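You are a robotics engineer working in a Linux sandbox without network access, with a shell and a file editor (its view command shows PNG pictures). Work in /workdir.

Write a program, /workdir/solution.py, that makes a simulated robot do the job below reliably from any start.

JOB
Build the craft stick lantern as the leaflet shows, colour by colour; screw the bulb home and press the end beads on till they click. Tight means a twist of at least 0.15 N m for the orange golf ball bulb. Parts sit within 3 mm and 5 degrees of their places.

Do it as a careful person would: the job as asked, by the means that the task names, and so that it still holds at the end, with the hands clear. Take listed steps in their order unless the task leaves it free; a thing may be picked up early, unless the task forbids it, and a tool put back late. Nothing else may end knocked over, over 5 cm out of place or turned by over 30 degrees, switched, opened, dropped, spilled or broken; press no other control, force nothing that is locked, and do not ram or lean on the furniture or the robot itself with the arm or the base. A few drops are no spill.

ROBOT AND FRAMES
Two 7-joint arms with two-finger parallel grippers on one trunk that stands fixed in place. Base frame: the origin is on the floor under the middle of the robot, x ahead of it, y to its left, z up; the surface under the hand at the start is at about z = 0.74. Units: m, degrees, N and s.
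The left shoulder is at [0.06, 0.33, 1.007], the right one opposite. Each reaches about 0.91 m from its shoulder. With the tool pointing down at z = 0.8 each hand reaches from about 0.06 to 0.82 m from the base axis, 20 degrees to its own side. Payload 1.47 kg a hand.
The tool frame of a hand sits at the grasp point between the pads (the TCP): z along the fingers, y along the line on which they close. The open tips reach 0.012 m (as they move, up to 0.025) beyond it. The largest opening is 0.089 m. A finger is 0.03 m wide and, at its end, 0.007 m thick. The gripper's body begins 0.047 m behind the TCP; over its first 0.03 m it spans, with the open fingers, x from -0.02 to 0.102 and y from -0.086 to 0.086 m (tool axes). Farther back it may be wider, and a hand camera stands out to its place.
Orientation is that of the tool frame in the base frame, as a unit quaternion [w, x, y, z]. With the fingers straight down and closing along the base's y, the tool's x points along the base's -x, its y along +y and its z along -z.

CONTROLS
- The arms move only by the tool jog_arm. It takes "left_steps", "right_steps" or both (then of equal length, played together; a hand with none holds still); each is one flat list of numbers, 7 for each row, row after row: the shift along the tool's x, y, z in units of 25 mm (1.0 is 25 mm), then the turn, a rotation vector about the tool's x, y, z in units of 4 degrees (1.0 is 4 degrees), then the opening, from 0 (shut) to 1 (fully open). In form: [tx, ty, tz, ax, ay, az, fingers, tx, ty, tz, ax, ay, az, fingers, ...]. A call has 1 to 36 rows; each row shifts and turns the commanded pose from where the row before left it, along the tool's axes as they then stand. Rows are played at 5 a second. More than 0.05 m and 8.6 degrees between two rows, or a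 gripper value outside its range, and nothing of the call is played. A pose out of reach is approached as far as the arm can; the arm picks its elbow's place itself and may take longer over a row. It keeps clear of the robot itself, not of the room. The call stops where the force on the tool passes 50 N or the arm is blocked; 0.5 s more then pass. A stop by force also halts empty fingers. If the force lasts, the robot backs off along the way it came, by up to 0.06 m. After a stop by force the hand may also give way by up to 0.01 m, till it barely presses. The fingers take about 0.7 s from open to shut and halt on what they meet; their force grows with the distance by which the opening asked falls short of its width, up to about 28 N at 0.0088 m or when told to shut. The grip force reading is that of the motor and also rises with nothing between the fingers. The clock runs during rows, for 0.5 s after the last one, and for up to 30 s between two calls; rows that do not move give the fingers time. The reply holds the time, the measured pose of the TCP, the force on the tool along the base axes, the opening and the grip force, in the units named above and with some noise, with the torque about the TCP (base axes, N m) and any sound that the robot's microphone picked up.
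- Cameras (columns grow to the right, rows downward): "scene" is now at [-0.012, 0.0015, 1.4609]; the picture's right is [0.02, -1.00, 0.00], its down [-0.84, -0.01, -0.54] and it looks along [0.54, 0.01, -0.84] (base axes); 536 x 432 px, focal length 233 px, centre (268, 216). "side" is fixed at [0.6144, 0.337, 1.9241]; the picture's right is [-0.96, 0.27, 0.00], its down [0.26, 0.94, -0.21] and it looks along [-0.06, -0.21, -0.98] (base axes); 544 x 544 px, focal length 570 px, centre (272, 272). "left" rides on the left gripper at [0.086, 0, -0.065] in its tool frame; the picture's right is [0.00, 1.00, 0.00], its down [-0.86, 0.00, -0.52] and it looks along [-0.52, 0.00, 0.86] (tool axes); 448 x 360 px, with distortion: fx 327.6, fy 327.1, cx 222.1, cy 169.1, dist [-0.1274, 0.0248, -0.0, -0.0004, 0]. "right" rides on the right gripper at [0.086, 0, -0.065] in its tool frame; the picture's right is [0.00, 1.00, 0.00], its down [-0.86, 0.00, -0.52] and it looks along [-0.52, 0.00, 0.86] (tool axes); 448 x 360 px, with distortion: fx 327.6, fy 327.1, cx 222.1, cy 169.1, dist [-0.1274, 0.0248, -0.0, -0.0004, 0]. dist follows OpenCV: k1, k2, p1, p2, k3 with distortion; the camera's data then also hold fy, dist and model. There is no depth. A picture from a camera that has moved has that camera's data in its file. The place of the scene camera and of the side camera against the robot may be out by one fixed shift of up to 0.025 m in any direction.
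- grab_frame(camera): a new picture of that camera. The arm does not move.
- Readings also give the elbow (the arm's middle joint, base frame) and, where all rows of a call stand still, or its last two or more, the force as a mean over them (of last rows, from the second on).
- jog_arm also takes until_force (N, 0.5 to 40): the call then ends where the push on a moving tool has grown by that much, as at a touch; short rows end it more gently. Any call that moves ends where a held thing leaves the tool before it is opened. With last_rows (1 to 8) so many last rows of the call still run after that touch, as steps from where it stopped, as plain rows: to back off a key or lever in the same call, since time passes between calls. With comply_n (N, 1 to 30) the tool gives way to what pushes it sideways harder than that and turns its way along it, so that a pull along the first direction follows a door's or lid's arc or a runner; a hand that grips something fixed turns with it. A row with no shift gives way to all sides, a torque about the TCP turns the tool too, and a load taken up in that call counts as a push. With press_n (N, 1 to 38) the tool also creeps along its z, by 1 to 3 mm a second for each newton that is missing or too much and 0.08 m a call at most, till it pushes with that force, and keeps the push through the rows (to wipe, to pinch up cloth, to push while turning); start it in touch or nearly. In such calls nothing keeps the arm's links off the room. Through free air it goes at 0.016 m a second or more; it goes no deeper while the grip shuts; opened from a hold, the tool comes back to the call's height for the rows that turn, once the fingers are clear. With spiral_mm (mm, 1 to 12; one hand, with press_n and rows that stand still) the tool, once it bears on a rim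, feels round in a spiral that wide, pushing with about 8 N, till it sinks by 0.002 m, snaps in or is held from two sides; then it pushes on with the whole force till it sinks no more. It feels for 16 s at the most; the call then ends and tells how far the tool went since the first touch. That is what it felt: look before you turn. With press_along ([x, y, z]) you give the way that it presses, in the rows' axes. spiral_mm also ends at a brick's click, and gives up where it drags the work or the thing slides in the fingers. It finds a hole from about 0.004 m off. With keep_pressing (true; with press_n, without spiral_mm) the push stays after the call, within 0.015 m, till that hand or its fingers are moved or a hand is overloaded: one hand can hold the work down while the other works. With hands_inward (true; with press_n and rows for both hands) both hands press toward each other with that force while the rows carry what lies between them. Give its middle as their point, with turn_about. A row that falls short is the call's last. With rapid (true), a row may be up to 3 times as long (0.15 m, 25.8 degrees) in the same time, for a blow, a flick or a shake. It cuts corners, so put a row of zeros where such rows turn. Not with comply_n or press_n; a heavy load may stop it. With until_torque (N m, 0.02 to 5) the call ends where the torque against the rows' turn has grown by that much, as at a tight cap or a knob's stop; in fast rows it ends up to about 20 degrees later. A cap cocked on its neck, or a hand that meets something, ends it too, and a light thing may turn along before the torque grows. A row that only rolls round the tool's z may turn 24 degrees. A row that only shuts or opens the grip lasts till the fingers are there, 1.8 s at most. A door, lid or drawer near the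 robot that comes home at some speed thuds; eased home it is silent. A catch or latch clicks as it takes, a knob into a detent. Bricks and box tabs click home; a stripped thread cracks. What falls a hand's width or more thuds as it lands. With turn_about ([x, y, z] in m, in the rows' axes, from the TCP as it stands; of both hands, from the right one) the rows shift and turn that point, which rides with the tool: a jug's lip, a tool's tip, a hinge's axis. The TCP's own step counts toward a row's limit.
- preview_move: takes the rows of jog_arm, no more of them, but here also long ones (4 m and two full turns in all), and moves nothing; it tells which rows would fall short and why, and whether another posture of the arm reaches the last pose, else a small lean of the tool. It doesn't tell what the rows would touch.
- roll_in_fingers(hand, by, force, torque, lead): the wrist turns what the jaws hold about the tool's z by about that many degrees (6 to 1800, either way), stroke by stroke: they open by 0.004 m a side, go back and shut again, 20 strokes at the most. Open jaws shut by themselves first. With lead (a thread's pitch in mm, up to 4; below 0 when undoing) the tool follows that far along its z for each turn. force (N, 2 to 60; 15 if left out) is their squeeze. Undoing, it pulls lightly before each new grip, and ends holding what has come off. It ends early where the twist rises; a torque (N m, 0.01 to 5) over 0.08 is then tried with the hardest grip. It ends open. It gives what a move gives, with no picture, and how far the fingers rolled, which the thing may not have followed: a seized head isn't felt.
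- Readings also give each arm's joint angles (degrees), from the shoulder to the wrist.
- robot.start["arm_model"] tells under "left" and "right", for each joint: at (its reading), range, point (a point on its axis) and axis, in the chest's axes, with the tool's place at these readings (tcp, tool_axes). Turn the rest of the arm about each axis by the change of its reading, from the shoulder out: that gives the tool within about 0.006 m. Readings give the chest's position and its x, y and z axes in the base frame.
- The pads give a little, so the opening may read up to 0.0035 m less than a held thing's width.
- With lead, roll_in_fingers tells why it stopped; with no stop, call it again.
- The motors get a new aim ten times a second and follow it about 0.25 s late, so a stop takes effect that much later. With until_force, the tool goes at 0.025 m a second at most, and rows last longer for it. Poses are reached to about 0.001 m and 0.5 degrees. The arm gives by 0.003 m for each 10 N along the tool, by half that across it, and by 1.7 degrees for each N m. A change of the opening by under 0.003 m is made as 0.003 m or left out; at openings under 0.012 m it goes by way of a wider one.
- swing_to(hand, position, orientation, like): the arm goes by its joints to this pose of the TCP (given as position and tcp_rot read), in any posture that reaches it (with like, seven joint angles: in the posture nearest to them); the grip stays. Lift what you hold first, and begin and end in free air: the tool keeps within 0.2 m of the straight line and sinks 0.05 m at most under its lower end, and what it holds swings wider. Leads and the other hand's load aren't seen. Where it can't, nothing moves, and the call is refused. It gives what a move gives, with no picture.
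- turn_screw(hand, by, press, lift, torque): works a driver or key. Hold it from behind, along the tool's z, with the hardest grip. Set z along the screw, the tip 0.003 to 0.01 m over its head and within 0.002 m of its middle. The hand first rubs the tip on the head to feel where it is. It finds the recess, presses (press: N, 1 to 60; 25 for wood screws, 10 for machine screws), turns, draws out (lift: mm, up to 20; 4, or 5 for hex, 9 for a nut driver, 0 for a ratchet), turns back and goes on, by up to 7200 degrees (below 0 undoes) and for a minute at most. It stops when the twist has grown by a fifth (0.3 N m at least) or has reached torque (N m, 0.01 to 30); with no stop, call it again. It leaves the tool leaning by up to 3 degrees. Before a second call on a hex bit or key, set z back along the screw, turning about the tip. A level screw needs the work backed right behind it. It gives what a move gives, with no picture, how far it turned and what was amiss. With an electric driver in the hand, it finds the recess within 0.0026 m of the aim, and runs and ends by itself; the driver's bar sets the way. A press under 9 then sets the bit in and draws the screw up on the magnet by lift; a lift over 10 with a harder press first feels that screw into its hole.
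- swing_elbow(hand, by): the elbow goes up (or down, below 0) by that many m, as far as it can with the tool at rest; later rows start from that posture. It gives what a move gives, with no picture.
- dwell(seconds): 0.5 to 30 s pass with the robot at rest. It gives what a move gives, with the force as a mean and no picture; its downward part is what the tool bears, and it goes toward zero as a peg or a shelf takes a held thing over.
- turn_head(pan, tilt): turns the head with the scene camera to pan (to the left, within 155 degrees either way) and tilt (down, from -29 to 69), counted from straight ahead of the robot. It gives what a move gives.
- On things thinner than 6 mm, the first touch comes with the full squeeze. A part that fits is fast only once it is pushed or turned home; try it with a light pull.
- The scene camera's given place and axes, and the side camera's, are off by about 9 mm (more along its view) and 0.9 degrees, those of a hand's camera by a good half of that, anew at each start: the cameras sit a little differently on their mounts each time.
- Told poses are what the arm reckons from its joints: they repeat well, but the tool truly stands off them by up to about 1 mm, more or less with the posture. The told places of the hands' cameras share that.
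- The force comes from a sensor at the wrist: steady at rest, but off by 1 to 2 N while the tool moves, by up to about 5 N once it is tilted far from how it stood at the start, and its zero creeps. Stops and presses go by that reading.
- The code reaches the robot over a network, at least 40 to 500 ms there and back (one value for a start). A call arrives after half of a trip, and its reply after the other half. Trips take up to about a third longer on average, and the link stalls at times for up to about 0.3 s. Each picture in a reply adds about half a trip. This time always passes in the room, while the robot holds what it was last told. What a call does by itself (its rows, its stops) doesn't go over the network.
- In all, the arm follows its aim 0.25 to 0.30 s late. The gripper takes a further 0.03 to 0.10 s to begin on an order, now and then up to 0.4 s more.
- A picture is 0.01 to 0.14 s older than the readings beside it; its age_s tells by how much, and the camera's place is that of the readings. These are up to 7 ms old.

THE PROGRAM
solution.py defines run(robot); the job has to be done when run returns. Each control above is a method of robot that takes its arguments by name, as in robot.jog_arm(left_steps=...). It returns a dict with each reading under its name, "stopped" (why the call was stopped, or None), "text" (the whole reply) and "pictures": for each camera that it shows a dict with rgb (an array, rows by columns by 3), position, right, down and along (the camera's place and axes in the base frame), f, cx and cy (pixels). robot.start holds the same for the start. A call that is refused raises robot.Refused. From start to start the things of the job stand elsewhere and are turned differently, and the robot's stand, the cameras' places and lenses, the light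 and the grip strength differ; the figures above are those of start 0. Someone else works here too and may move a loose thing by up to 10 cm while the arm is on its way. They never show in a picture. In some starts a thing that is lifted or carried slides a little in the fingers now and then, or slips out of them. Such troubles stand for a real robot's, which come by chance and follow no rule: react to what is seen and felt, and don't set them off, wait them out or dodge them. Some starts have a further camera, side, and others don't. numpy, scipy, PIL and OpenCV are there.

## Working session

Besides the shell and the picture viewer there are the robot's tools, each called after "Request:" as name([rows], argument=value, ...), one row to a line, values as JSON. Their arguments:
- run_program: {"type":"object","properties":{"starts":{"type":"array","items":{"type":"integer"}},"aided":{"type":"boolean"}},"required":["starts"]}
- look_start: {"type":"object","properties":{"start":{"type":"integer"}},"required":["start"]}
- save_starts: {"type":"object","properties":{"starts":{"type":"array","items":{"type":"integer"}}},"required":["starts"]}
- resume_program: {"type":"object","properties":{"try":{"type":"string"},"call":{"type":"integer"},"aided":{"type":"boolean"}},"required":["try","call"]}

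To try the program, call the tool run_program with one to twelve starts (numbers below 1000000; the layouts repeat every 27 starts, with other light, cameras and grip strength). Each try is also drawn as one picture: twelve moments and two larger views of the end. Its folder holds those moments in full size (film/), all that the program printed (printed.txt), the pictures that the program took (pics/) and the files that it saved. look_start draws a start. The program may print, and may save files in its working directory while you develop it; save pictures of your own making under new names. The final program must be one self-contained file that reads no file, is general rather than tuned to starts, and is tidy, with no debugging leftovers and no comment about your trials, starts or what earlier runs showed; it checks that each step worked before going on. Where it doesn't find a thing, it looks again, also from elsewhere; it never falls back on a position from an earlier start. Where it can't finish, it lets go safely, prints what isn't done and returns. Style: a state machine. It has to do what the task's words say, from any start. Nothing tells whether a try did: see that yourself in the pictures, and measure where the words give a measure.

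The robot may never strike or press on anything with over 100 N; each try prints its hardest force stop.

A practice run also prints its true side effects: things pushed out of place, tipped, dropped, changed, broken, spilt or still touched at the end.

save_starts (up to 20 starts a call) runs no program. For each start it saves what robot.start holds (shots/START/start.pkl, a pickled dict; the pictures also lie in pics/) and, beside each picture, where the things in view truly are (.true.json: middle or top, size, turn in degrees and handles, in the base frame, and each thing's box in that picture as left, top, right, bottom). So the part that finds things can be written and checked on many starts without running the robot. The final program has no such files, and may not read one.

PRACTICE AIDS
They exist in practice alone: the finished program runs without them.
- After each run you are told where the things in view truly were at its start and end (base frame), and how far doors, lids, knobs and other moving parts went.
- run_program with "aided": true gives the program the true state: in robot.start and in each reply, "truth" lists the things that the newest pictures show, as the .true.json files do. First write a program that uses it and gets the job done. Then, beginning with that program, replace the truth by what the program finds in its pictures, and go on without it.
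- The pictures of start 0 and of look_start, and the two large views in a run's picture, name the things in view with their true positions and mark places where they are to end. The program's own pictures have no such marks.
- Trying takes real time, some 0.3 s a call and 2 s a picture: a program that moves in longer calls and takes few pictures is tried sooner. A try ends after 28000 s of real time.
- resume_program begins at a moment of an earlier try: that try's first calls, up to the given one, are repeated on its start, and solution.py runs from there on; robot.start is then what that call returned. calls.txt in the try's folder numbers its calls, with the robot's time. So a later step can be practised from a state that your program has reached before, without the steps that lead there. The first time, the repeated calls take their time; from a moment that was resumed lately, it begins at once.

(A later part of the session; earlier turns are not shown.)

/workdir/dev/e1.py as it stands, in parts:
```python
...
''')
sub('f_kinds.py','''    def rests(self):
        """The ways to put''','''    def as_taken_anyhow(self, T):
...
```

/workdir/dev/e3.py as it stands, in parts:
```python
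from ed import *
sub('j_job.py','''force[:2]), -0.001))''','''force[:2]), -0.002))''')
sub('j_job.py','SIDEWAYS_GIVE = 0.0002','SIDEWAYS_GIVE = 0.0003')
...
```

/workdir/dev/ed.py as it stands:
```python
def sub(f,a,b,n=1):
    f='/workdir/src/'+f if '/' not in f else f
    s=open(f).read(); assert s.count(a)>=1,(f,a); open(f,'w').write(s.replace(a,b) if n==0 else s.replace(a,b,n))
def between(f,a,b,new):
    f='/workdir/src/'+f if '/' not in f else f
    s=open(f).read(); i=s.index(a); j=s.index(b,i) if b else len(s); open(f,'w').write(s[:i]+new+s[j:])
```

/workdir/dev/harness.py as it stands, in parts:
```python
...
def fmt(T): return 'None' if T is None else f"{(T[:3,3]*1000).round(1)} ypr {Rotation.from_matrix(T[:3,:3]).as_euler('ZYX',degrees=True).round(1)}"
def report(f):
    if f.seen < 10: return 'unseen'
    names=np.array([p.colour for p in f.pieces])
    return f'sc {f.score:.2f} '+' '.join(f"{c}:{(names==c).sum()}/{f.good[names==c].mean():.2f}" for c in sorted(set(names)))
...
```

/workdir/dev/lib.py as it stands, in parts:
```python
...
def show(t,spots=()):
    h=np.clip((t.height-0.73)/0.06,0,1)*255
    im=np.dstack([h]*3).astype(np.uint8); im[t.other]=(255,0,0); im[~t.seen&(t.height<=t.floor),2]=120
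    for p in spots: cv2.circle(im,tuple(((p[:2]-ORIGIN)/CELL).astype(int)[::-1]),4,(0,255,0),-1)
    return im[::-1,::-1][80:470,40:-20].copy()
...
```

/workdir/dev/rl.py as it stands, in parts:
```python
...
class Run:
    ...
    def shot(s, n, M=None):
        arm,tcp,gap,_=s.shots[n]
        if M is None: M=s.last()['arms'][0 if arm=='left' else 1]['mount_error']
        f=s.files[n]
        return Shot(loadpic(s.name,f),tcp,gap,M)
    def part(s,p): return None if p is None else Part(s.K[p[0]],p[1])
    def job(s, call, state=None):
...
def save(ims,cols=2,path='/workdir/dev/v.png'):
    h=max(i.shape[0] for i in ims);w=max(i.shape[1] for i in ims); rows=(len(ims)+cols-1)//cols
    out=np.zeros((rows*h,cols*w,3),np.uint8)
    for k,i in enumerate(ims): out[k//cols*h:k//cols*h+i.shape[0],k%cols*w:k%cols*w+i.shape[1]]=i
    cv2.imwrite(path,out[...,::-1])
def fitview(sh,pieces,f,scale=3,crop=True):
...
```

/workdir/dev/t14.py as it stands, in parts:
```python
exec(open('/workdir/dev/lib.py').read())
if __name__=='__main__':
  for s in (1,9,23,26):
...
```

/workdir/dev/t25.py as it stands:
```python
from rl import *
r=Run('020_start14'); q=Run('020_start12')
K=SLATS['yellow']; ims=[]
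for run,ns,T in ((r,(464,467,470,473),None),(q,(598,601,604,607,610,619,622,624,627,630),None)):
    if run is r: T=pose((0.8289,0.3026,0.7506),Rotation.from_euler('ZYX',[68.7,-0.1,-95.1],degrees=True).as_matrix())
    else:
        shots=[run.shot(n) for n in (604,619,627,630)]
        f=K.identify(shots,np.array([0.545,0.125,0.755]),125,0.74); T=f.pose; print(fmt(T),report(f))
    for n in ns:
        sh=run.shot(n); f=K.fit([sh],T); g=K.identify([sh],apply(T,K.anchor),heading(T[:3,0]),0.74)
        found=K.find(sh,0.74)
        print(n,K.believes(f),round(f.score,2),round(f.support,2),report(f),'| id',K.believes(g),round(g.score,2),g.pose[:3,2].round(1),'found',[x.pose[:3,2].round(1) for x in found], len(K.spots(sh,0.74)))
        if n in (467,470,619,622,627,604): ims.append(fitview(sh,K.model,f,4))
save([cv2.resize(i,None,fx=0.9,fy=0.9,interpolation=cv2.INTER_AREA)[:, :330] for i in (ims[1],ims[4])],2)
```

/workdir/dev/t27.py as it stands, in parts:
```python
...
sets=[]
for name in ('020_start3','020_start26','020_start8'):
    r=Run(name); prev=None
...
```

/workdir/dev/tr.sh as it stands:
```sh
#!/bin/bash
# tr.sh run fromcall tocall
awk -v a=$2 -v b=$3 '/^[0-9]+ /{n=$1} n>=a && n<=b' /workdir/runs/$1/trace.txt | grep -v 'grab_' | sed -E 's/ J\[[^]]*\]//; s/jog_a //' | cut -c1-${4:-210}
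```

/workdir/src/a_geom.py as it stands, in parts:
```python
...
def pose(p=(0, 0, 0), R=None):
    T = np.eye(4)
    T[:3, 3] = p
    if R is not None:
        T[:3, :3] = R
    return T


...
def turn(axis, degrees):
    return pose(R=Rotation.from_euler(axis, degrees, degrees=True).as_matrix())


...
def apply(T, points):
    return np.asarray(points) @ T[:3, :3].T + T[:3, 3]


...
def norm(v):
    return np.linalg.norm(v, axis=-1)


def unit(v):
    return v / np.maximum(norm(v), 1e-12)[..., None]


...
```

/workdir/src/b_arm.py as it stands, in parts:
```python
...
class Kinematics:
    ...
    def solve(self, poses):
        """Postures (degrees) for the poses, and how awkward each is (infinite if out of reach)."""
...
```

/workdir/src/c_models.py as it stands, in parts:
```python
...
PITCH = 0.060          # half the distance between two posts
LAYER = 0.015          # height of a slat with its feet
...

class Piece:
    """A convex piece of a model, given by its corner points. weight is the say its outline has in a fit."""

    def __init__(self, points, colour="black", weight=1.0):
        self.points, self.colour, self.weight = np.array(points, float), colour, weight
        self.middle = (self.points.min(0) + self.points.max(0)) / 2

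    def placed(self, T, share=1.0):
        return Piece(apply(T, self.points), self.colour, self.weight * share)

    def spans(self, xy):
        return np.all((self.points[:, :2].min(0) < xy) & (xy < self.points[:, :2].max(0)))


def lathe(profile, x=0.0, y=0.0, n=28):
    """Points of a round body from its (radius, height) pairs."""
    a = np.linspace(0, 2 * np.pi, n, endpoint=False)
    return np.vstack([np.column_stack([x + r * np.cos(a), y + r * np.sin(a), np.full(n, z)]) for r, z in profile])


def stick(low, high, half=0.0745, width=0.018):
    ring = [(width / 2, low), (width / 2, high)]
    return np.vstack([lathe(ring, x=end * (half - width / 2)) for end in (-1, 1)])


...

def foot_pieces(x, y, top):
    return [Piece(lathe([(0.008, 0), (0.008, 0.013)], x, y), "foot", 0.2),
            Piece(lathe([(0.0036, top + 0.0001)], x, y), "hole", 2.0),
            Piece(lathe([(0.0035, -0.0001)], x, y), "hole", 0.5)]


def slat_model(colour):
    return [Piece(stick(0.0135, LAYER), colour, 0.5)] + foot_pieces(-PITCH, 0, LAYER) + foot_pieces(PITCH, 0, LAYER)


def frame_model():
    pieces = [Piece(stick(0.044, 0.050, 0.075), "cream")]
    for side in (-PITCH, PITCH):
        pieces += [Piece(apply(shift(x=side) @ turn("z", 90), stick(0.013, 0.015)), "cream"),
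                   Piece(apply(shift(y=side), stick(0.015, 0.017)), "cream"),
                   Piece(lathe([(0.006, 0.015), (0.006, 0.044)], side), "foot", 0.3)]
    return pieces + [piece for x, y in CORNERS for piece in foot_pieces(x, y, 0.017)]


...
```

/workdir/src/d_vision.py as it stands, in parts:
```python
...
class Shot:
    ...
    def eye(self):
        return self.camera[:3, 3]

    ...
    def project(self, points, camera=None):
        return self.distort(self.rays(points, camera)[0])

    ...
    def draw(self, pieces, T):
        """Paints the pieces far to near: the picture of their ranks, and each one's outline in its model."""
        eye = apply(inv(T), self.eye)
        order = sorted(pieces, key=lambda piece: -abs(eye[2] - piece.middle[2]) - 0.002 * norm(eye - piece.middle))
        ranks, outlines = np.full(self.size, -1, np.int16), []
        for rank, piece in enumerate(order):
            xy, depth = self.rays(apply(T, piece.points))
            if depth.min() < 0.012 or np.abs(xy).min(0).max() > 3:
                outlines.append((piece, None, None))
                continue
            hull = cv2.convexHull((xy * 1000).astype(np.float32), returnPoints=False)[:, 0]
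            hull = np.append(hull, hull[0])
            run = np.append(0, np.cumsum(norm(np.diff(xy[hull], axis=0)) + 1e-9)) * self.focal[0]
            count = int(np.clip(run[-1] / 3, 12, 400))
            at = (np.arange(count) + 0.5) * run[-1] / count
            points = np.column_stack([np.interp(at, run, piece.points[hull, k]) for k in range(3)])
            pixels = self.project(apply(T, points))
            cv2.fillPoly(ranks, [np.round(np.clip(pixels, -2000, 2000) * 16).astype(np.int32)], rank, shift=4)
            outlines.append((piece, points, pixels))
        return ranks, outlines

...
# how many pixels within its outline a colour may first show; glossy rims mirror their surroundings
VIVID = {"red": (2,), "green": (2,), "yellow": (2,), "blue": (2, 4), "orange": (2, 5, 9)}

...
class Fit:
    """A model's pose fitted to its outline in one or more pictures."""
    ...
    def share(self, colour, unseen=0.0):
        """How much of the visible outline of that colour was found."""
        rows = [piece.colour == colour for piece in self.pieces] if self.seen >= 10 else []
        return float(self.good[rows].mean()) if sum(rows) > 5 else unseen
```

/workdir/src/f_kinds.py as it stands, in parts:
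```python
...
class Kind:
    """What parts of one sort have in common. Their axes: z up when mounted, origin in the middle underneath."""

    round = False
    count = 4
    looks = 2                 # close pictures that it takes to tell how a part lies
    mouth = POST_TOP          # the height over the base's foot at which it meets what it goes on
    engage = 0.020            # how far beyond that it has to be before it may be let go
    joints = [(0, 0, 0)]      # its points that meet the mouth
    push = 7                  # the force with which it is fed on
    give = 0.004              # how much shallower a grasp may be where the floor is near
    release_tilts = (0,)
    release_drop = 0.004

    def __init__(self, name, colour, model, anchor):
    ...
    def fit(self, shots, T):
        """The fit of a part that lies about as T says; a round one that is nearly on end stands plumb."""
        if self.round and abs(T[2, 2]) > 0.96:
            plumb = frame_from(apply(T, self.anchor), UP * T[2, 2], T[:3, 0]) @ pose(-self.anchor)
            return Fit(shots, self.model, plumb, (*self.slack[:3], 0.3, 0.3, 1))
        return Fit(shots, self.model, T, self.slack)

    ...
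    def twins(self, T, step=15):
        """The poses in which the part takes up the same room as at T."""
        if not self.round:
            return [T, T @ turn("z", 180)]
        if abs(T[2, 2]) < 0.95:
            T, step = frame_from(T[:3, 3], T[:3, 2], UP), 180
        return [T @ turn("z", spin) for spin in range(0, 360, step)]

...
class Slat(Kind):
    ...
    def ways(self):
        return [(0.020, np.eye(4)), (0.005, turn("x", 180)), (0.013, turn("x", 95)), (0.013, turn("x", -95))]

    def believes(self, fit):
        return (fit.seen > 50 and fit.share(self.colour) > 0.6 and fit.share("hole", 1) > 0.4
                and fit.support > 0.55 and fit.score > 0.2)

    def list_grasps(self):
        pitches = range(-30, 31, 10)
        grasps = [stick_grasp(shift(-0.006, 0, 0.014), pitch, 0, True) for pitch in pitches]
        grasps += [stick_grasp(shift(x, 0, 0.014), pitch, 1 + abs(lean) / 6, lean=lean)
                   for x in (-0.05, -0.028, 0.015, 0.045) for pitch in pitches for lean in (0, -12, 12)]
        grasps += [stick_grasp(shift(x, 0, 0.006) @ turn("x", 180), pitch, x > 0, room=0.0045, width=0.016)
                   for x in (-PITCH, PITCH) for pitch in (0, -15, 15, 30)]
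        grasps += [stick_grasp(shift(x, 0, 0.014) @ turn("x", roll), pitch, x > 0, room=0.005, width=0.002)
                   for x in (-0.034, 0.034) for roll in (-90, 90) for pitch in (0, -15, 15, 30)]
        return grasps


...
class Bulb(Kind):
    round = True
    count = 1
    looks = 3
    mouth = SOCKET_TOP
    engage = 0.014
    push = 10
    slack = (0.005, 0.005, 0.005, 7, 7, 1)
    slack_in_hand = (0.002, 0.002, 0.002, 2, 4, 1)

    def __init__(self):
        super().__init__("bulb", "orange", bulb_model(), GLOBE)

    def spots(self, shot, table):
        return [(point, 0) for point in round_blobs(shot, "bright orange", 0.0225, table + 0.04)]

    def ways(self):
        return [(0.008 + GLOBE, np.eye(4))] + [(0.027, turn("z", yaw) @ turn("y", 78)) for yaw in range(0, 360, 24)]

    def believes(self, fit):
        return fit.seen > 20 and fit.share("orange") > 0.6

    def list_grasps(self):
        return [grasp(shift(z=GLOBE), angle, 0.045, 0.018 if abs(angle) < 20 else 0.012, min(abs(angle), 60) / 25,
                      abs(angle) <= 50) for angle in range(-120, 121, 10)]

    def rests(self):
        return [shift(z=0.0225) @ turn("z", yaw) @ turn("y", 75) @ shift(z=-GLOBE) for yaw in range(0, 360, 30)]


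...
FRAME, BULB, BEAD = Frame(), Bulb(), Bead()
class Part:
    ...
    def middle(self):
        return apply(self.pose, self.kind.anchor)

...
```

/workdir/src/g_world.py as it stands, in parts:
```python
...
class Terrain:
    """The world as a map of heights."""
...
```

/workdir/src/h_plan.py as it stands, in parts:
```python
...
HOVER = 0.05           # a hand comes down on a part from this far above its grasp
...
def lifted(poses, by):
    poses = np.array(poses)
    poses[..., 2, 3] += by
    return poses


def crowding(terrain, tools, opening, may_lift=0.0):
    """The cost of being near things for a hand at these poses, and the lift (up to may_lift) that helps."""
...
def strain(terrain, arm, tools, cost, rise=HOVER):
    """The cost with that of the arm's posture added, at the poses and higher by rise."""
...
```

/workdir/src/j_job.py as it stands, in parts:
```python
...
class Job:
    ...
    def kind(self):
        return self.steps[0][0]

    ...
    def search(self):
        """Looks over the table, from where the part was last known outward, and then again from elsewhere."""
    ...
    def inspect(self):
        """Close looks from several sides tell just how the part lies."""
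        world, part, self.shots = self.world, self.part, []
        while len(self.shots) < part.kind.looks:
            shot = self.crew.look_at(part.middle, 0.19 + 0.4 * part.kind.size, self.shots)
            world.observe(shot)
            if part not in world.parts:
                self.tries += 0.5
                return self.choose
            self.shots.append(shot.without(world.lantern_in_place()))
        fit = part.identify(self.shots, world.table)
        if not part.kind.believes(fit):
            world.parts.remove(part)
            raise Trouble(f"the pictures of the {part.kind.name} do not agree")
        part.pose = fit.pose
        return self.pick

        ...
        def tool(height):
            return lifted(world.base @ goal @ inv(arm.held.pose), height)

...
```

```bash
cd /workdir/dev && cat > e4.py <<'E'
from ed import *
between('c_models.py','class Piece:','    def spans','''class Piece:
    """A convex piece of a model, given by its corner points.

    weight is the say that its outline has in a fit; views is how steeply (the sine) it has to be looked at to show.
    """

    def __init__(self, points, colour="black", weight=1.0, views=(0, 1)):
        self.points, self.colour, self.weight, self.views = np.array(points, float), colour, weight, views
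        self.middle = (self.points.min(0) + self.points.max(0)) / 2

    def placed(self, T, share=1.0):
        return Piece(apply(T, self.points), self.colour, self.weight * share, self.views)

''')
between('c_models.py','def foot_pieces','def frame_model','''def foot_pieces(x, y, top):
    return [Piece(lathe([(0.008, 0), (0.008, 0.0125)], x, y), "foot", 0.2),
            Piece(lathe([(0.0036, top + 0.0001)], x, y), "hole", 2.0, (0.4, 1)),
            Piece(lathe([(0.0035, -0.0001)], x, y), "hole", 0.5, (0.4, 1))]


def slat_model(colour):
    """Seen from above, the stick's shaded side hardly shows; seen edge on, all of its thickness does."""
    sticks = [Piece(stick(0.0135, LAYER), colour, 0.5, (0.55, 1)), Piece(stick(0.012, LAYER), colour, 0.5, (0, 0.55))]
    return sticks + foot_pieces(-PITCH, 0, LAYER) + foot_pieces(PITCH, 0, LAYER)


''')
sub('d_vision.py','''        order = sorted(pieces, key=lambda piece: -abs(eye[2] - piece.middle[2]) - 0.002 * norm(eye - piece.middle))
''','''        shown = [piece for piece in pieces if piece.views[0] <= abs(unit(eye - piece.middle)[2]) <= piece.views[1]]
        order = sorted(shown, key=lambda piece: -abs(eye[2] - piece.middle[2]) - 0.002 * norm(eye - piece.middle))
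''')
sub('d_vision.py','"red": (2,), "green": (2,), "yellow": (2,)','"red": (1, 2), "green": (1, 2), "yellow": (1, 2)')
sub('f_kinds.py','''(0.013, turn("x", 95)), (0.013, turn("x", -95))]''','''(0.013, turn("x", 92)), (0.013, turn("x", -92))]''')
E
python e4.py; sed -i 's/^save(.*//; s/-0.1,-95.1/-0.1,-91/; s/0.8289,0.3026,0.7506/0.8283,0.3028,0.7491/' t25.py; python t25.py | cut -c1-200
```

```text
464 True 0.37 0.75 foot:21/1.00/-0.12 yellow:88/0.69/+0.35 | id True 0.38 [ 0.9 -0.4 -0.1] found [array([ 0.9, -0.4, -0.1])] 1
467 True 0.61 0.96 foot:49/0.88/-0.15 yellow:117/0.99/-0.02 | id True 0.6 [-0.9  0.4 -0. ] found [array([-0.9,  0.4, -0. ])] 1
470 True 0.43 0.98 foot:31/0.90/-0.04 yellow:110/1.00/+0.45 | id True 0.39 [-0.9  0.4  0.1] found [array([-0.9,  0.4,  0.1])] 1
473 True 0.54 0.98 foot:22/0.91/-0.47 yellow:89/1.00/-0.06 | id True 0.54 [-0.9  0.4 -0. ] found [array([-0.9,  0.4, -0. ])] 1
[531.4 120.2 757.9] ypr [125.63  -0.13  92.03] foot:153/0.83/-0.35 yellow:463/0.97/+0.01
598 True 0.39 0.92 foot:73/0.75/+0.20 yellow:150/1.00/-0.38 | id True 0.46 [-0.8 -0.6 -0.2] found [array([-0.8, -0.6, -0.2]), array([-0.8, -0.6, -0.2])] 2
601 True 0.51 0.98 foot:50/0.92/-0.46 yellow:119/1.00/-0.00 | id True 0.51 [ 0.8  0.6 -0. ] found [array([ 0.8,  0.6, -0. ])] 1
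604 True 0.52 0.98 foot:50/0.94/-0.47 yellow:118/0.99/-0.02 | id True 0.52 [ 0.8  0.6 -0. ] found [array([ 0.8,  0.6, -0. ])] 1
607 False 0.26 0.61 foot:28/0.82/-0.42 yellow:114/0.55/+0.25 | id False 0.27 [ 0.8  0.6 -0. ] found [] 1
610 False 0.28 0.61 foot:23/0.83/-0.23 yellow:91/0.55/+0.01 | id False 0.22 [ 0. -0.  1.] found [] 3
619 True 0.48 0.96 foot:50/0.88/-0.28 yellow:118/1.00/-0.01 | id True 0.47 [ 0.8  0.6 -0. ] found [array([ 0.8,  0.6, -0. ]), array([ 0.8,  0.6, -0. ])] 2
622 False 0.3 0.6 foot:51/0.63/+0.01 yellow:100/0.59/-0.06 | id False 0.3 [ 0.8  0.6 -0. ] found [] 1
624 False 0.3 0.6 foot:51/0.63/-0.08 yellow:100/0.59/-0.05 | id False 0.31 [ 0.8  0.6 -0. ] found [] 1
627 True 0.39 0.94 foot:33/0.73/+0.00 yellow:128/0.99/-0.05 | id True 0.39 [ 0.8  0.6 -0. ] found [array([ 0.8,  0.6, -0. ])] 1
630 True 0.39 0.88 foot:36/0.92/-0.10 yellow:84/0.87/+0.03 | id True 0.39 [ 0.8  0.6 -0. ] found [array([ 0.8,  0.6, -0. ])] 1
```

```bash
cd /workdir/dev && cat > e5.py <<'E'
from ed import *
between('f_kinds.py','''        return (fit.seen > 50 and fit.share(self.colour) > 0.6''','''    def list_grasps''','''        ends = fit.share("hole", fit.share("foot", 1))
        return fit.seen > 50 and fit.share(self.colour) > 0.5 and ends > 0.4 and fit.support > 0.55 and fit.score > 0.2

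    def merit(self, fit):
        return super().merit(fit) + 0.3 * fit.share("foot", 0.6)

''')
sub('j_job.py','while len(self.shots) < part.kind.looks:','while len(self.shots) < (3 if part.kind.round or part.pose[2, 2] < 0.9 else 2):')
sub('f_kinds.py','''    looks = 2                 # close pictures that it takes to tell how a part lies
''','')
sub('f_kinds.py','''    looks = 3
''','',0)
E
python e5.py; python t25.py | cut -c1-200 | sed 's/foot.*| id//'; ./tr.sh 020_start6 474 492 170 | grep -v "right=1 \|left_=1 " | sed -E 's/ F\[[^]]*\] T\[[^]]*\]//'; awk '/^[0-9]+ /{n=$1} n>=672 && n<=689' ../runs/020_start2/trace.txt | grep -v grab_ | sed -E 's/ F\[[^]]*\] T\[[^]]*\]//; s/jog_a //' | cut -c1-170
```

```text
464 True 0.37 0.75  True 0.33 [-0.9  0.4  0. ] found [array([-0.9,  0.4,  0. ])] 1
467 True 0.61 0.96  True 0.6 [-0.9  0.4 -0. ] found [array([-0.9,  0.4, -0. ])] 1
470 True 0.43 0.98  True 0.39 [-0.9  0.4  0.1] found [array([-0.9,  0.4,  0.1])] 1
473 True 0.54 0.98  True 0.54 [-0.9  0.4 -0. ] found [array([-0.9,  0.4, -0. ])] 1
[531.4 120.2 757.9] ypr [125.63  -0.13  92.03] foot:153/0.83/-0.35 yellow:463/0.97/+0.01
598 True 0.39 0.92  False 0.46 [-0.8 -0.6 -0.2] found [] 2
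601 True 0.51 0.98  True 0.51 [ 0.8  0.6 -0. ] found [array([ 0.8,  0.6, -0. ])] 1
604 True 0.52 0.98  True 0.52 [ 0.8  0.6 -0. ] found [array([ 0.8,  0.6, -0. ])] 1
607 True 0.26 0.61  True 0.27 [ 0.8  0.6 -0. ] found [array([ 0.8,  0.6, -0. ])] 1
610 True 0.28 0.61  True 0.27 [ 0.8  0.6 -0. ] found [] 3
619 True 0.48 0.96  True 0.47 [ 0.8  0.6 -0. ] found [array([ 0.8,  0.6, -0. ]), array([ 0.8,  0.6, -0. ])] 2
622 True 0.3 0.6  True 0.3 [ 0.8  0.6 -0. ] found [array([ 0.8,  0.6, -0. ])] 1
624 True 0.3 0.6  True 0.31 [ 0.8  0.6 -0. ] found [array([ 0.8,  0.6, -0. ])] 1
627 True 0.39 0.94  True 0.39 [ 0.8  0.6 -0. ] found [array([ 0.8,  0.6, -0. ])] 1
630 True 0.39 0.88  True 0.39 [ 0.8  0.6 -0. ] found [array([ 0.8,  0.6, -0. ])] 1
  held [ 3.9 -0.9 30.7] ypr [  -0.5   -9.1 -178.9] world [454.2  26.8 899.4] ypr [63.8  0.3  0.5] rel [ 60.2   0.3 159. ] ypr [-89.8   0.3   0.5]
  base [508.5   0.6 740.1] ypr [153.7   0.   -0.1] sc 0.40 brown:125/0.98 china:83/0.87 foot:61/0.61 green:547/0.63 hole:11/0.64 orange:119/0.77 post:281/0.96 red:370/0.8
476 right=3 t=737.0 r p[0.4506, 0.0187, 0.9197] z[ 0.08  0.13 -0.99] g 0.0181
477 right=10 until=7 t=739.7 r p[0.4514, 0.0193, 0.9] z[ 0.08  0.13 -0.99] g 0.0181
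  held [ 4.  -1.  30.5] ypr [  -0.5   -9.1 -178.7] world [454.9  27.2 870.4] ypr [63.8  0.2  0.2] rel [ 59.8  -0.4 130.4] ypr [-89.9   0.2   0.2]
480 right=9 until=7 t=743.3 r p[0.4511, 0.0189, 0.8585] z[ 0.09  0.14 -0.99] g 0.0181
482 right=8 t=746.6 r p[0.4502, 0.0181, 0.9444] z[ 0.08  0.13 -0.99] g 0.0256
== check yellow slat call 482 t 746.6 tries 0
  base [508.4   0.7 740.6] ypr [153.7   0.    0. ] sc 0.46 brown:139/0.99 china:59/0.86 foot:24/0.58 green:287/0.92 hole:4/0.00 orange:86/0.95 post:110/0.94 red:120/0.82 
  seat [-0.2 -0.2  1.1] ypr [0.  0.  0.2]
== done yellow slat call 484 t 747.5 tries 0
== choose yellow slat call 484 t 747.5 tries 0
== inspect yellow slat call 484 t 747.5 tries 0
486 swing  t=751.9 r p[0.4987, 0.3168, 0.8963] z[ 0.26  0.45 -0.86] g 0.0703
489 swing  t=755.5 r p[0.4308, 0.3617, 0.8714] z[ 0.57  0.21 -0.79] g 0.0699
  part [520.6 352.4 763.9] ypr [ 80.7   0.3 176.9] axis [ 0.05 -0.01 -1.  ]
== pick yellow slat call 491 t 756.3 tries 0
  pickplan [0.521 0.352 0.75 ] inf None None False
  pickplan [0.521 0.352 0.75 ] 7.8 right False [ 0.09  0.24 -0.97]
492 swing  t=774.5 r p[0.5086, 0.2874, 0.8297] z[ 0.09  0.24 -0.97] g 0.0703
673 left_=1 t=1101.7 l p[0.5739, 0.1306, 0.7809] z[-0.05  0.05 -1.  ] g 0.0147 J[ 21  32   1 105  -2  47 -13]
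674 left_=5 t=1103.5 l p[0.5733, 0.131, 0.8311] z[-0.05  0.05 -1.  ] g 0.0147 J[ 21  27   1 104  -2  53 -13]
675 left_=1 t=1104.4 l p[0.5733, 0.1311, 0.8306] z[-0.05  0.05 -1.  ] g 0.0147 J[ 21  27   1 104  -2  53 -13]
  held [60.   0.5 13.6] ypr [0.2 0.1 1. ] world [620.6  96.  812.8] ypr [ -36.4    4.  -178.5] rel [ -75.9 -187.    72.7] ypr [ 154.4    4.  -178.5]
== route red slat call 676 t 1104.4 tries 1.5
  choice 7.4 [ 541.7  -22.8 1040.2] ypr [ 50.  -0. -90.]
== hand_over red slat call 676 t 1104.4 tries 1.5
677 left_=5 t=1107.6 l p[0.5735, 0.1307, 0.9702] z[-0.05  0.05 -1.  ] g 0.0147 J[ 20  18   2  92  -2  73 -14]
678 swing  t=1110.0 l p[0.5987, -0.0614, 0.9481] z[ 0.55 -0.43 -0.72] g 0.0147 J[ 35  19   2 117  12   0  33]
679 swing_to REFUSED it found no way there; nothing moved
680 left_=16 t=1114.3 l p[0.4785, -0.0452, 1.0401] z[ 0.86 -0.5   0.02] g 0.0147 J[ 34  22  20 141  23 -77  76]
681 left_=1 t=1115.2 l p[0.4789, -0.0454, 1.0403] z[ 0.86 -0.5   0.02] g 0.0147 J[ 34  22  20 141  23 -77  76]
  held [59.6  0.4 14.3] ypr [ 0.2 -0.2  1. ] world [ 521.3   -1.1 1040.9] ypr [59.6 -0.2 90.1] rel [  3.2 -72.8 300.9] ypr [-109.6   -0.2   90.2]
683 right=1 t=1117.8 r p[0.43, -0.3504, 1.2998] z[ 0.82 -0.   -0.58] g 0.034 J[ -65  -30   23   94 -134  -70  141]
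684 swing  t=1120.3 r p[0.6322, -0.5186, 1.5367] z[ 0.89 -0.4   0.23] g 0.034 J[-47  -1  21  78 -66  -1  87]
685 swing  t=1123.4 r p[0.7356, -0.4883, 1.1317] z[ 0.43  0.03 -0.9 ] g 0.034 J[-26  28  17  61  -1  67  35]
686 swing  t=1126.8 r p[0.5445, -0.1378, 1.1011] z[-0.76  0.65  0.  ] g 0.034 J[ -8  58  16  45  64 135 -17]
687 right=6 t=1128.2 r p[0.564, -0.1297, 1.0877] z[-0.76  0.65  0.  ] g 0.034 J[ -5  75  23  20  65 137  -4] | right hand out of reach, approached as far as the arm can: 
688 right=5 t=1129.2 r p[0.5642, -0.1299, 1.0873] z[-0.76  0.65  0.  ] g 0.034 J[ -5  75  23  20  65 137  -4] | right hand out of reach, approached as far as the arm can:
!! hand_over the right hand did not get through: out of reach
== recover red slat call 688 t 1129.2 tries 2.5
689 right=7 t=1130.2 r p[0.5649, -0.1301, 1.087] z[-0.76  0.65  0.  ] g 0.034 J[ -5  74  24  20  64 136  -4] | right hand out of reach, approached as far as the arm can: 
```

```bash
cd /workdir/dev && cat > t28.py <<'E'
from rl import *
for name in ('020_start19','020_start14'):
    r=Run(name); job=r.job(10000,'choose'); w=job.world
    part=[p for p in w.parts if p.kind is FRAME][0]; print(name,fmt(part.pose),part.pose[:3,2].round(2), fmt(w.base), w.leaflet[0][:3,3], w.leaflet[1])
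    t=Terrain(w)
    rows=[]
    for k,g in enumerate(FRAME.grasps):
        tools=np.array(FRAME.twins(part.pose))@g.tool
        c,l=crowding(t,tools,g.width+0.012,0.004)
        for arm in job.crew.arms:
            a0=arm.kin.solve(tools); a1=arm.kin.solve(lifted(tools,HOVER)); s=strain(t,arm,tools,c)
            for i in range(2):
                rows.append((norm(tools[i,:2,3]-arm.kin.shoulder[:2]),norm(tools[i,:3,3]-0.25*tools[i,:3,2]-arm.kin.shoulder),k,arm.name,c[i],a0[1][i],a1[1][i],s[i],tools[i,:3,2].round(2),a0[0][i].round()))
    for x in sorted(rows,key=lambda x:x[1])[:6]: print(np.round(x[:2],3),x[2:4],np.round(x[4:8],1),x[8],x[9])
    if name.endswith('19'): ims=[show(t)]+[r.shot(n).rgb.astype(np.uint8) for n in sorted(r.shots)[-2:]]
save(ims,3)
E
python t28.py
```

```text
020_start19 [891.7  75.7 743.2] ypr [64.99  1.49  3.23] [ 0.06 -0.    1.  ] [557.4  13.3 739.9] ypr [ 9.14 -0.01 -0.02] [ 0.8489 -0.291   0.74  ] 0.4839080420905315
[0.817 0.638] (45, 'left') [inf 0.9 0.9 inf] [ 0.65 -0.32 -0.68] [ 15.  66.   9.  69.   3.  -1. -12.]
[0.834 0.662] (51, 'left') [inf 0.6 0.4 inf] [ 0.65 -0.32 -0.68] [  3.  72.  17.  58.  14.   7. -35.]
[0.82  0.672] (44, 'left') [inf  0.  0. inf] [ 0.53 -0.27 -0.8 ] [ 18.  67.   4.  59.   5.  17. -10.]
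[0.838 0.695] (50, 'left') [inf 0.6 0.3 inf] [ 0.53 -0.27 -0.8 ] [  9.  76.   6.  43.  11.  26. -25.]
[0.875 0.697] (57, 'left') [inf inf inf inf] [ 0.65 -0.32 -0.68] [ 19.  88.   6.  27.   4.  18. -10.]
[0.824 0.713] (43, 'left') [inf inf 2.1 inf] [ 0.4  -0.21 -0.89] [20. 80.  1. 30.  3. 44. -7.]
020_start14 [902.2 185.9 743.6] ypr [99.22  1.37  2.8 ] [0.04 0.03 1.  ] [552.7 166.6 739.9] ypr [63.92 -0.01  0.02] [ 0.8449 -0.1709  0.74  ] 0.42467222298352747
[0.792 0.619] (51, 'left') [inf 1.  1.3 inf] [ 0.73  0.1  -0.68] [ 24.  64. -24.  78.  -4.  -3.  35.]
[0.795 0.65 ] (50, 'left') [inf 0.2 0.1 inf] [ 0.6   0.08 -0.8 ] [ 14.  62. -10.  70. -12.  13.  32.]
[0.832 0.669] (45, 'left') [inf 0.4 0.3 inf] [ 0.73  0.1  -0.68] [ 26.  72. -20.  56. -26.  14.  59.]
[0.848 0.675] (63, 'left') [inf 0.5 0.2 inf] [ 0.73  0.1  -0.68] [ 12.  77. -14.  49. -15.  10.  38.]
[0.799 0.688] (49, 'left') [inf  0.  0. inf] [ 0.45  0.05 -0.89] [ 9. 66. -4. 55. -7. 32. 23.]
[0.836 0.698] (44, 'left') [inf 0.9 0.5 inf] [ 0.6   0.08 -0.8 ] [ 20.  76.  -8.  42. -17.  30.  42.]
```

View /workdir/dev/v.png

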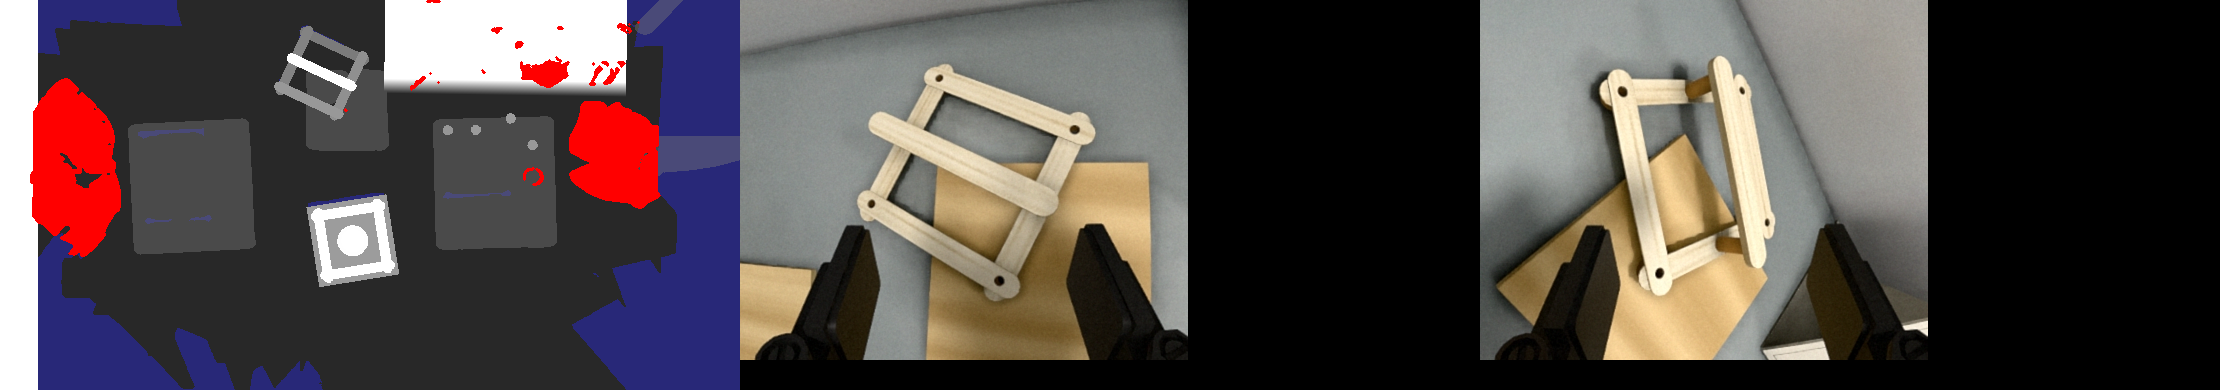

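```bash
cd /workdir && for r in 12 14 23 2 6; do grep -n "left the tool" runs/020_start$r/trace.txt | grep -v '!!' | while IFS=: read n rest; do echo "-- $r"; head -$n runs/020_start$r/trace.txt | grep -E "^  part|^  held|^== pick|until=4" | tail -3 | sed -E 's/ F\[[^]]*\] T\[[^]]*\]//; s/ J\[.*//; s/ rel .*//' | cut -c1-130; echo $rest | sed -E 's/ F\[[^]]*\] T\[[^]]*\]//; s/ J\[[^]]*\]//; s/STOP.*measured one//' | cut -c1-150; done; done; echo; grep -B3 "^!! pick.*force on" runs/020_start2/trace.txt runs/020_start8/trace.txt -h | grep until | cut -c1-170;  grep -B4 "did not close" runs/020_start6/trace.txt | cut -c1-150
```

```text
-- 12
  part [544.5 259.9 748.1] ypr [94.8 -0.1 -4.4] axis [-0.08 -0.01  1.  ]
== pick green slat call 457 t 784.6 tries 0
463 jog_a left_=8 until=4 t=795.6 l p[0.5419, 0.2654, 0.7767] z[ 0.08  0.01 -1.  ] g 0.0304
467 jog_a left_=5 t=799.8 l p[0.5417, 0.2649, 0.8203] z[ 0.08 0.01 -1. ] g 0.0 
-- 12
== pick yellow slat call 512 t 863.5 tries 0
519 jog_a left_=8 until=4 t=876.3 l p[0.502, 0.1508, 0.7759] z[ 0.06 -0.03 -1.  ] g 0.0294
  held [ 6.3  0.3 32. ] ypr [ -0.1   0.3 178.5] world [510.1 150.5 794.5] ypr [ 6.1 -3.8 -3.6]
526 swing t=884.8 l p[0.5361, 0.0708, 0.8815] z[ 0.05 -0.03 -1. ] g 0.0 
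-- 12
== pick yellow slat call 581 t 969.1 tries 0
587 jog_a right=8 until=4 t=994.8 r p[0.469, 0.0728, 0.7722] z[ 0.01  0.06 -1.  ] g 0.0285
  held [61.8  0.7 14.4] ypr [0.  0.1 0.7] world [529.   56.6 807.5] ypr [ -15.1    0.2 -175.7]
594 swing t=1003.5 r p[0.5047, 0.1346, 0.8793] z[ 0.44 0.47 -0.76] g 0.0 
-- 14
  part [775.6 312.5 744.6] ypr [86.2 -3.9  2.5] axis [ 0.04 -0.07  1.  ]
== pick yellow slat call 446 t 692.2 tries 0
453 jog_a left_=8 until=4 t=720.1 l p[0.776, 0.3607, 0.7796] z[ 0.17  0.06 -0.98] g 0.0295
457 jog_a left_=5 t=723.9 l p[0.776, 0.3608, 0.8251] z[ 0.17 0.06 -0.98] g 0.0 
-- 23
  part [ 747.  -334.6  748. ] ypr [-0.  0. -0.] axis [0. 0. 1.]
== pick bead call 631 t 995.2 tries 0
640 jog_a right=8 until=4 t=1009.6 r p[0.7474, -0.3349, 0.777] z[ 0.  0. -1.] g 0.0312
644 jog_a right=5 t=1013.9 r p[0.7472, -0.3342, 0.8266] z[-0. 0. -1.] g 0.0 
-- 2
== pick red slat call 627 t 1026.0 tries 0
634 jog_a left_=8 until=4 t=1038.7 l p[0.632, 0.2723, 0.7767] z[ 0.02  0.   -1.  ] g 0.0295
  held [ 6.6 -0.1 28.7] ypr [   0.2    0.2 -180. ] world [632.6 265.5 797.8] ypr [-87.    0.2   1.4]
642 swing t=1048.6 l p[0.6022, 0.0895, 0.9119] z[ 0.01 0. -1. ] g 0.0  | heard: thud
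-- 6
  part [501.9 352.7 748.5] ypr [87.7 -0.1 -3.5] axis [-0.06  0.    1.  ]
== pick yellow slat call 224 t 383.6 tries 0
231 jog_a left_=8 until=4 t=395.6 l p[0.4997, 0.359, 0.7766] z[ 0.07 -0.   -1.  ] g 0.0296
235 jog_a left_=5 t=399.5 l p[0.4998, 0.3586, 0.8267] z[ 0.06 -0. -1. ] g 0.0 

65 jog_a right=8 until=4 t=125.7 r p[0.6703, -0.4847, 0.7821] z[-0.14 -0.   -0.99] F[-0.3, 0.4, 0.6] T[-0.07, -0.07, 0.0] g 0.0568 J[-13  50   0  73  -2  65 -13] STOP sto
84 jog_a right=8 until=4 t=157.1 r p[0.6659, -0.4852, 0.7864] z[ 0.22  0.   -0.98] F[-0.5, 0.0, 1.1] T[0.02, 0.02, 0.02] g 0.0568 J[-17  36   2 102   5  30 -20] STOP stop
352 jog_a left_=8 until=4 t=611.2 l p[0.5854, 0.2194, 0.7763] z[ 0.06  0.18 -0.98] F[-0.2, -0.8, 0.7] T[0.08, -0.05, 0.0] g 0.0296 J[ 17  28  -2 113 -16  39 124] STOP sto
365 jog_a left_=1 t=589.1 l p[0.5507, 0.3782, 0.7849] z[-0.12  0.01 -0.99] F[0.3, -0.7, -0.5] T[0.1, 0.05, -0.02] g 0.03 J[ -6  24   1 116  -2  46 -98
366 grab_ camer=left
367 jog_a left_=1 t=590.6 l p[0.5516, 0.378, 0.7873] z[-0.11  0.01 -0.99] F[0.8, -1.2, 3.9] T[0.12, 0.08, -0.03] g 0.0 J[ -6  24   1 116  -2  47 -98]
368 jog_a left_=1 t=592.3 l p[0.5515, 0.3779, 0.7876] z[-0.12  0.01 -0.99] F[0.4, -0.8, -0.5] T[0.11, 0.07, -0.02] g 0.03 J[ -6  24   1 116  -2  47 -9
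!! pick the fingers did not close on the green slat as they should
```

```bash
cd /workdir/dev && cat > t29.py <<'E'
from rl import *
import re
def calls(run,pat):
    n=0;out=[]
    for l in open(f'/workdir/runs/{run}/trace.txt'):
        if l[0].isdigit(): n=int(l.split()[0])
        if re.search(pat,l): out.append(n)
    return out
if __name__=='__main__':
  ims=[]
  for name,pat in (('020_start8','!! mount the bead does'),('020_start26','!! mount the bead does')):
    r=Run(name); cs=calls(name,pat); print(cs)
    for c in cs[:3]:
        job=r.job(c,'recover'); sh=r.shot(c); arm=job.arm
        f=Fit([sh],BEAD.model,sh.tool@arm.held.pose,BEAD.slack_in_hand); print(c,sh.tool[:3,2].round(2),fmt(arm.held.pose),report(f),arm.gap)
        uv=sh.project(apply(f.pose,BEAD.anchor)).astype(int); im=fitview(sh,BEAD.model,f,3,False); ims.append(np.pad(im,((200,200),(200,200),(0,0)))[uv[1]*3:uv[1]*3+400,uv[0]*3:uv[0]*3+400])
  save(ims,4)
E
python t29.py
```

```text
[800, 904, 910, 924, 930, 943, 956]
800 [-0.03  0.01 -1.  ] [-1.6 -0.2 26.5] ypr [ -0.01   2.37 179.93] blue:33/0.48/-0.00 0.0184
904 [ 0.48 -0.08 -0.87] [-2.6 -0.3 26.3] ypr [  -0.1    28.84 -179.98] blue:32/0.47/+0.13 0.0189
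910 [ 0.48 -0.1  -0.87] [-3.  -0.3 25.8] ypr [ -0.1   29.43 180.  ] blue:32/0.47/-0.04 0.0189
[625]
625 [ 0. -0. -1.] [-0.6  0.4 28. ] ypr [  -0.07   -0.07 -179.68] blue:30/0.47/+0.02 0.0184
```

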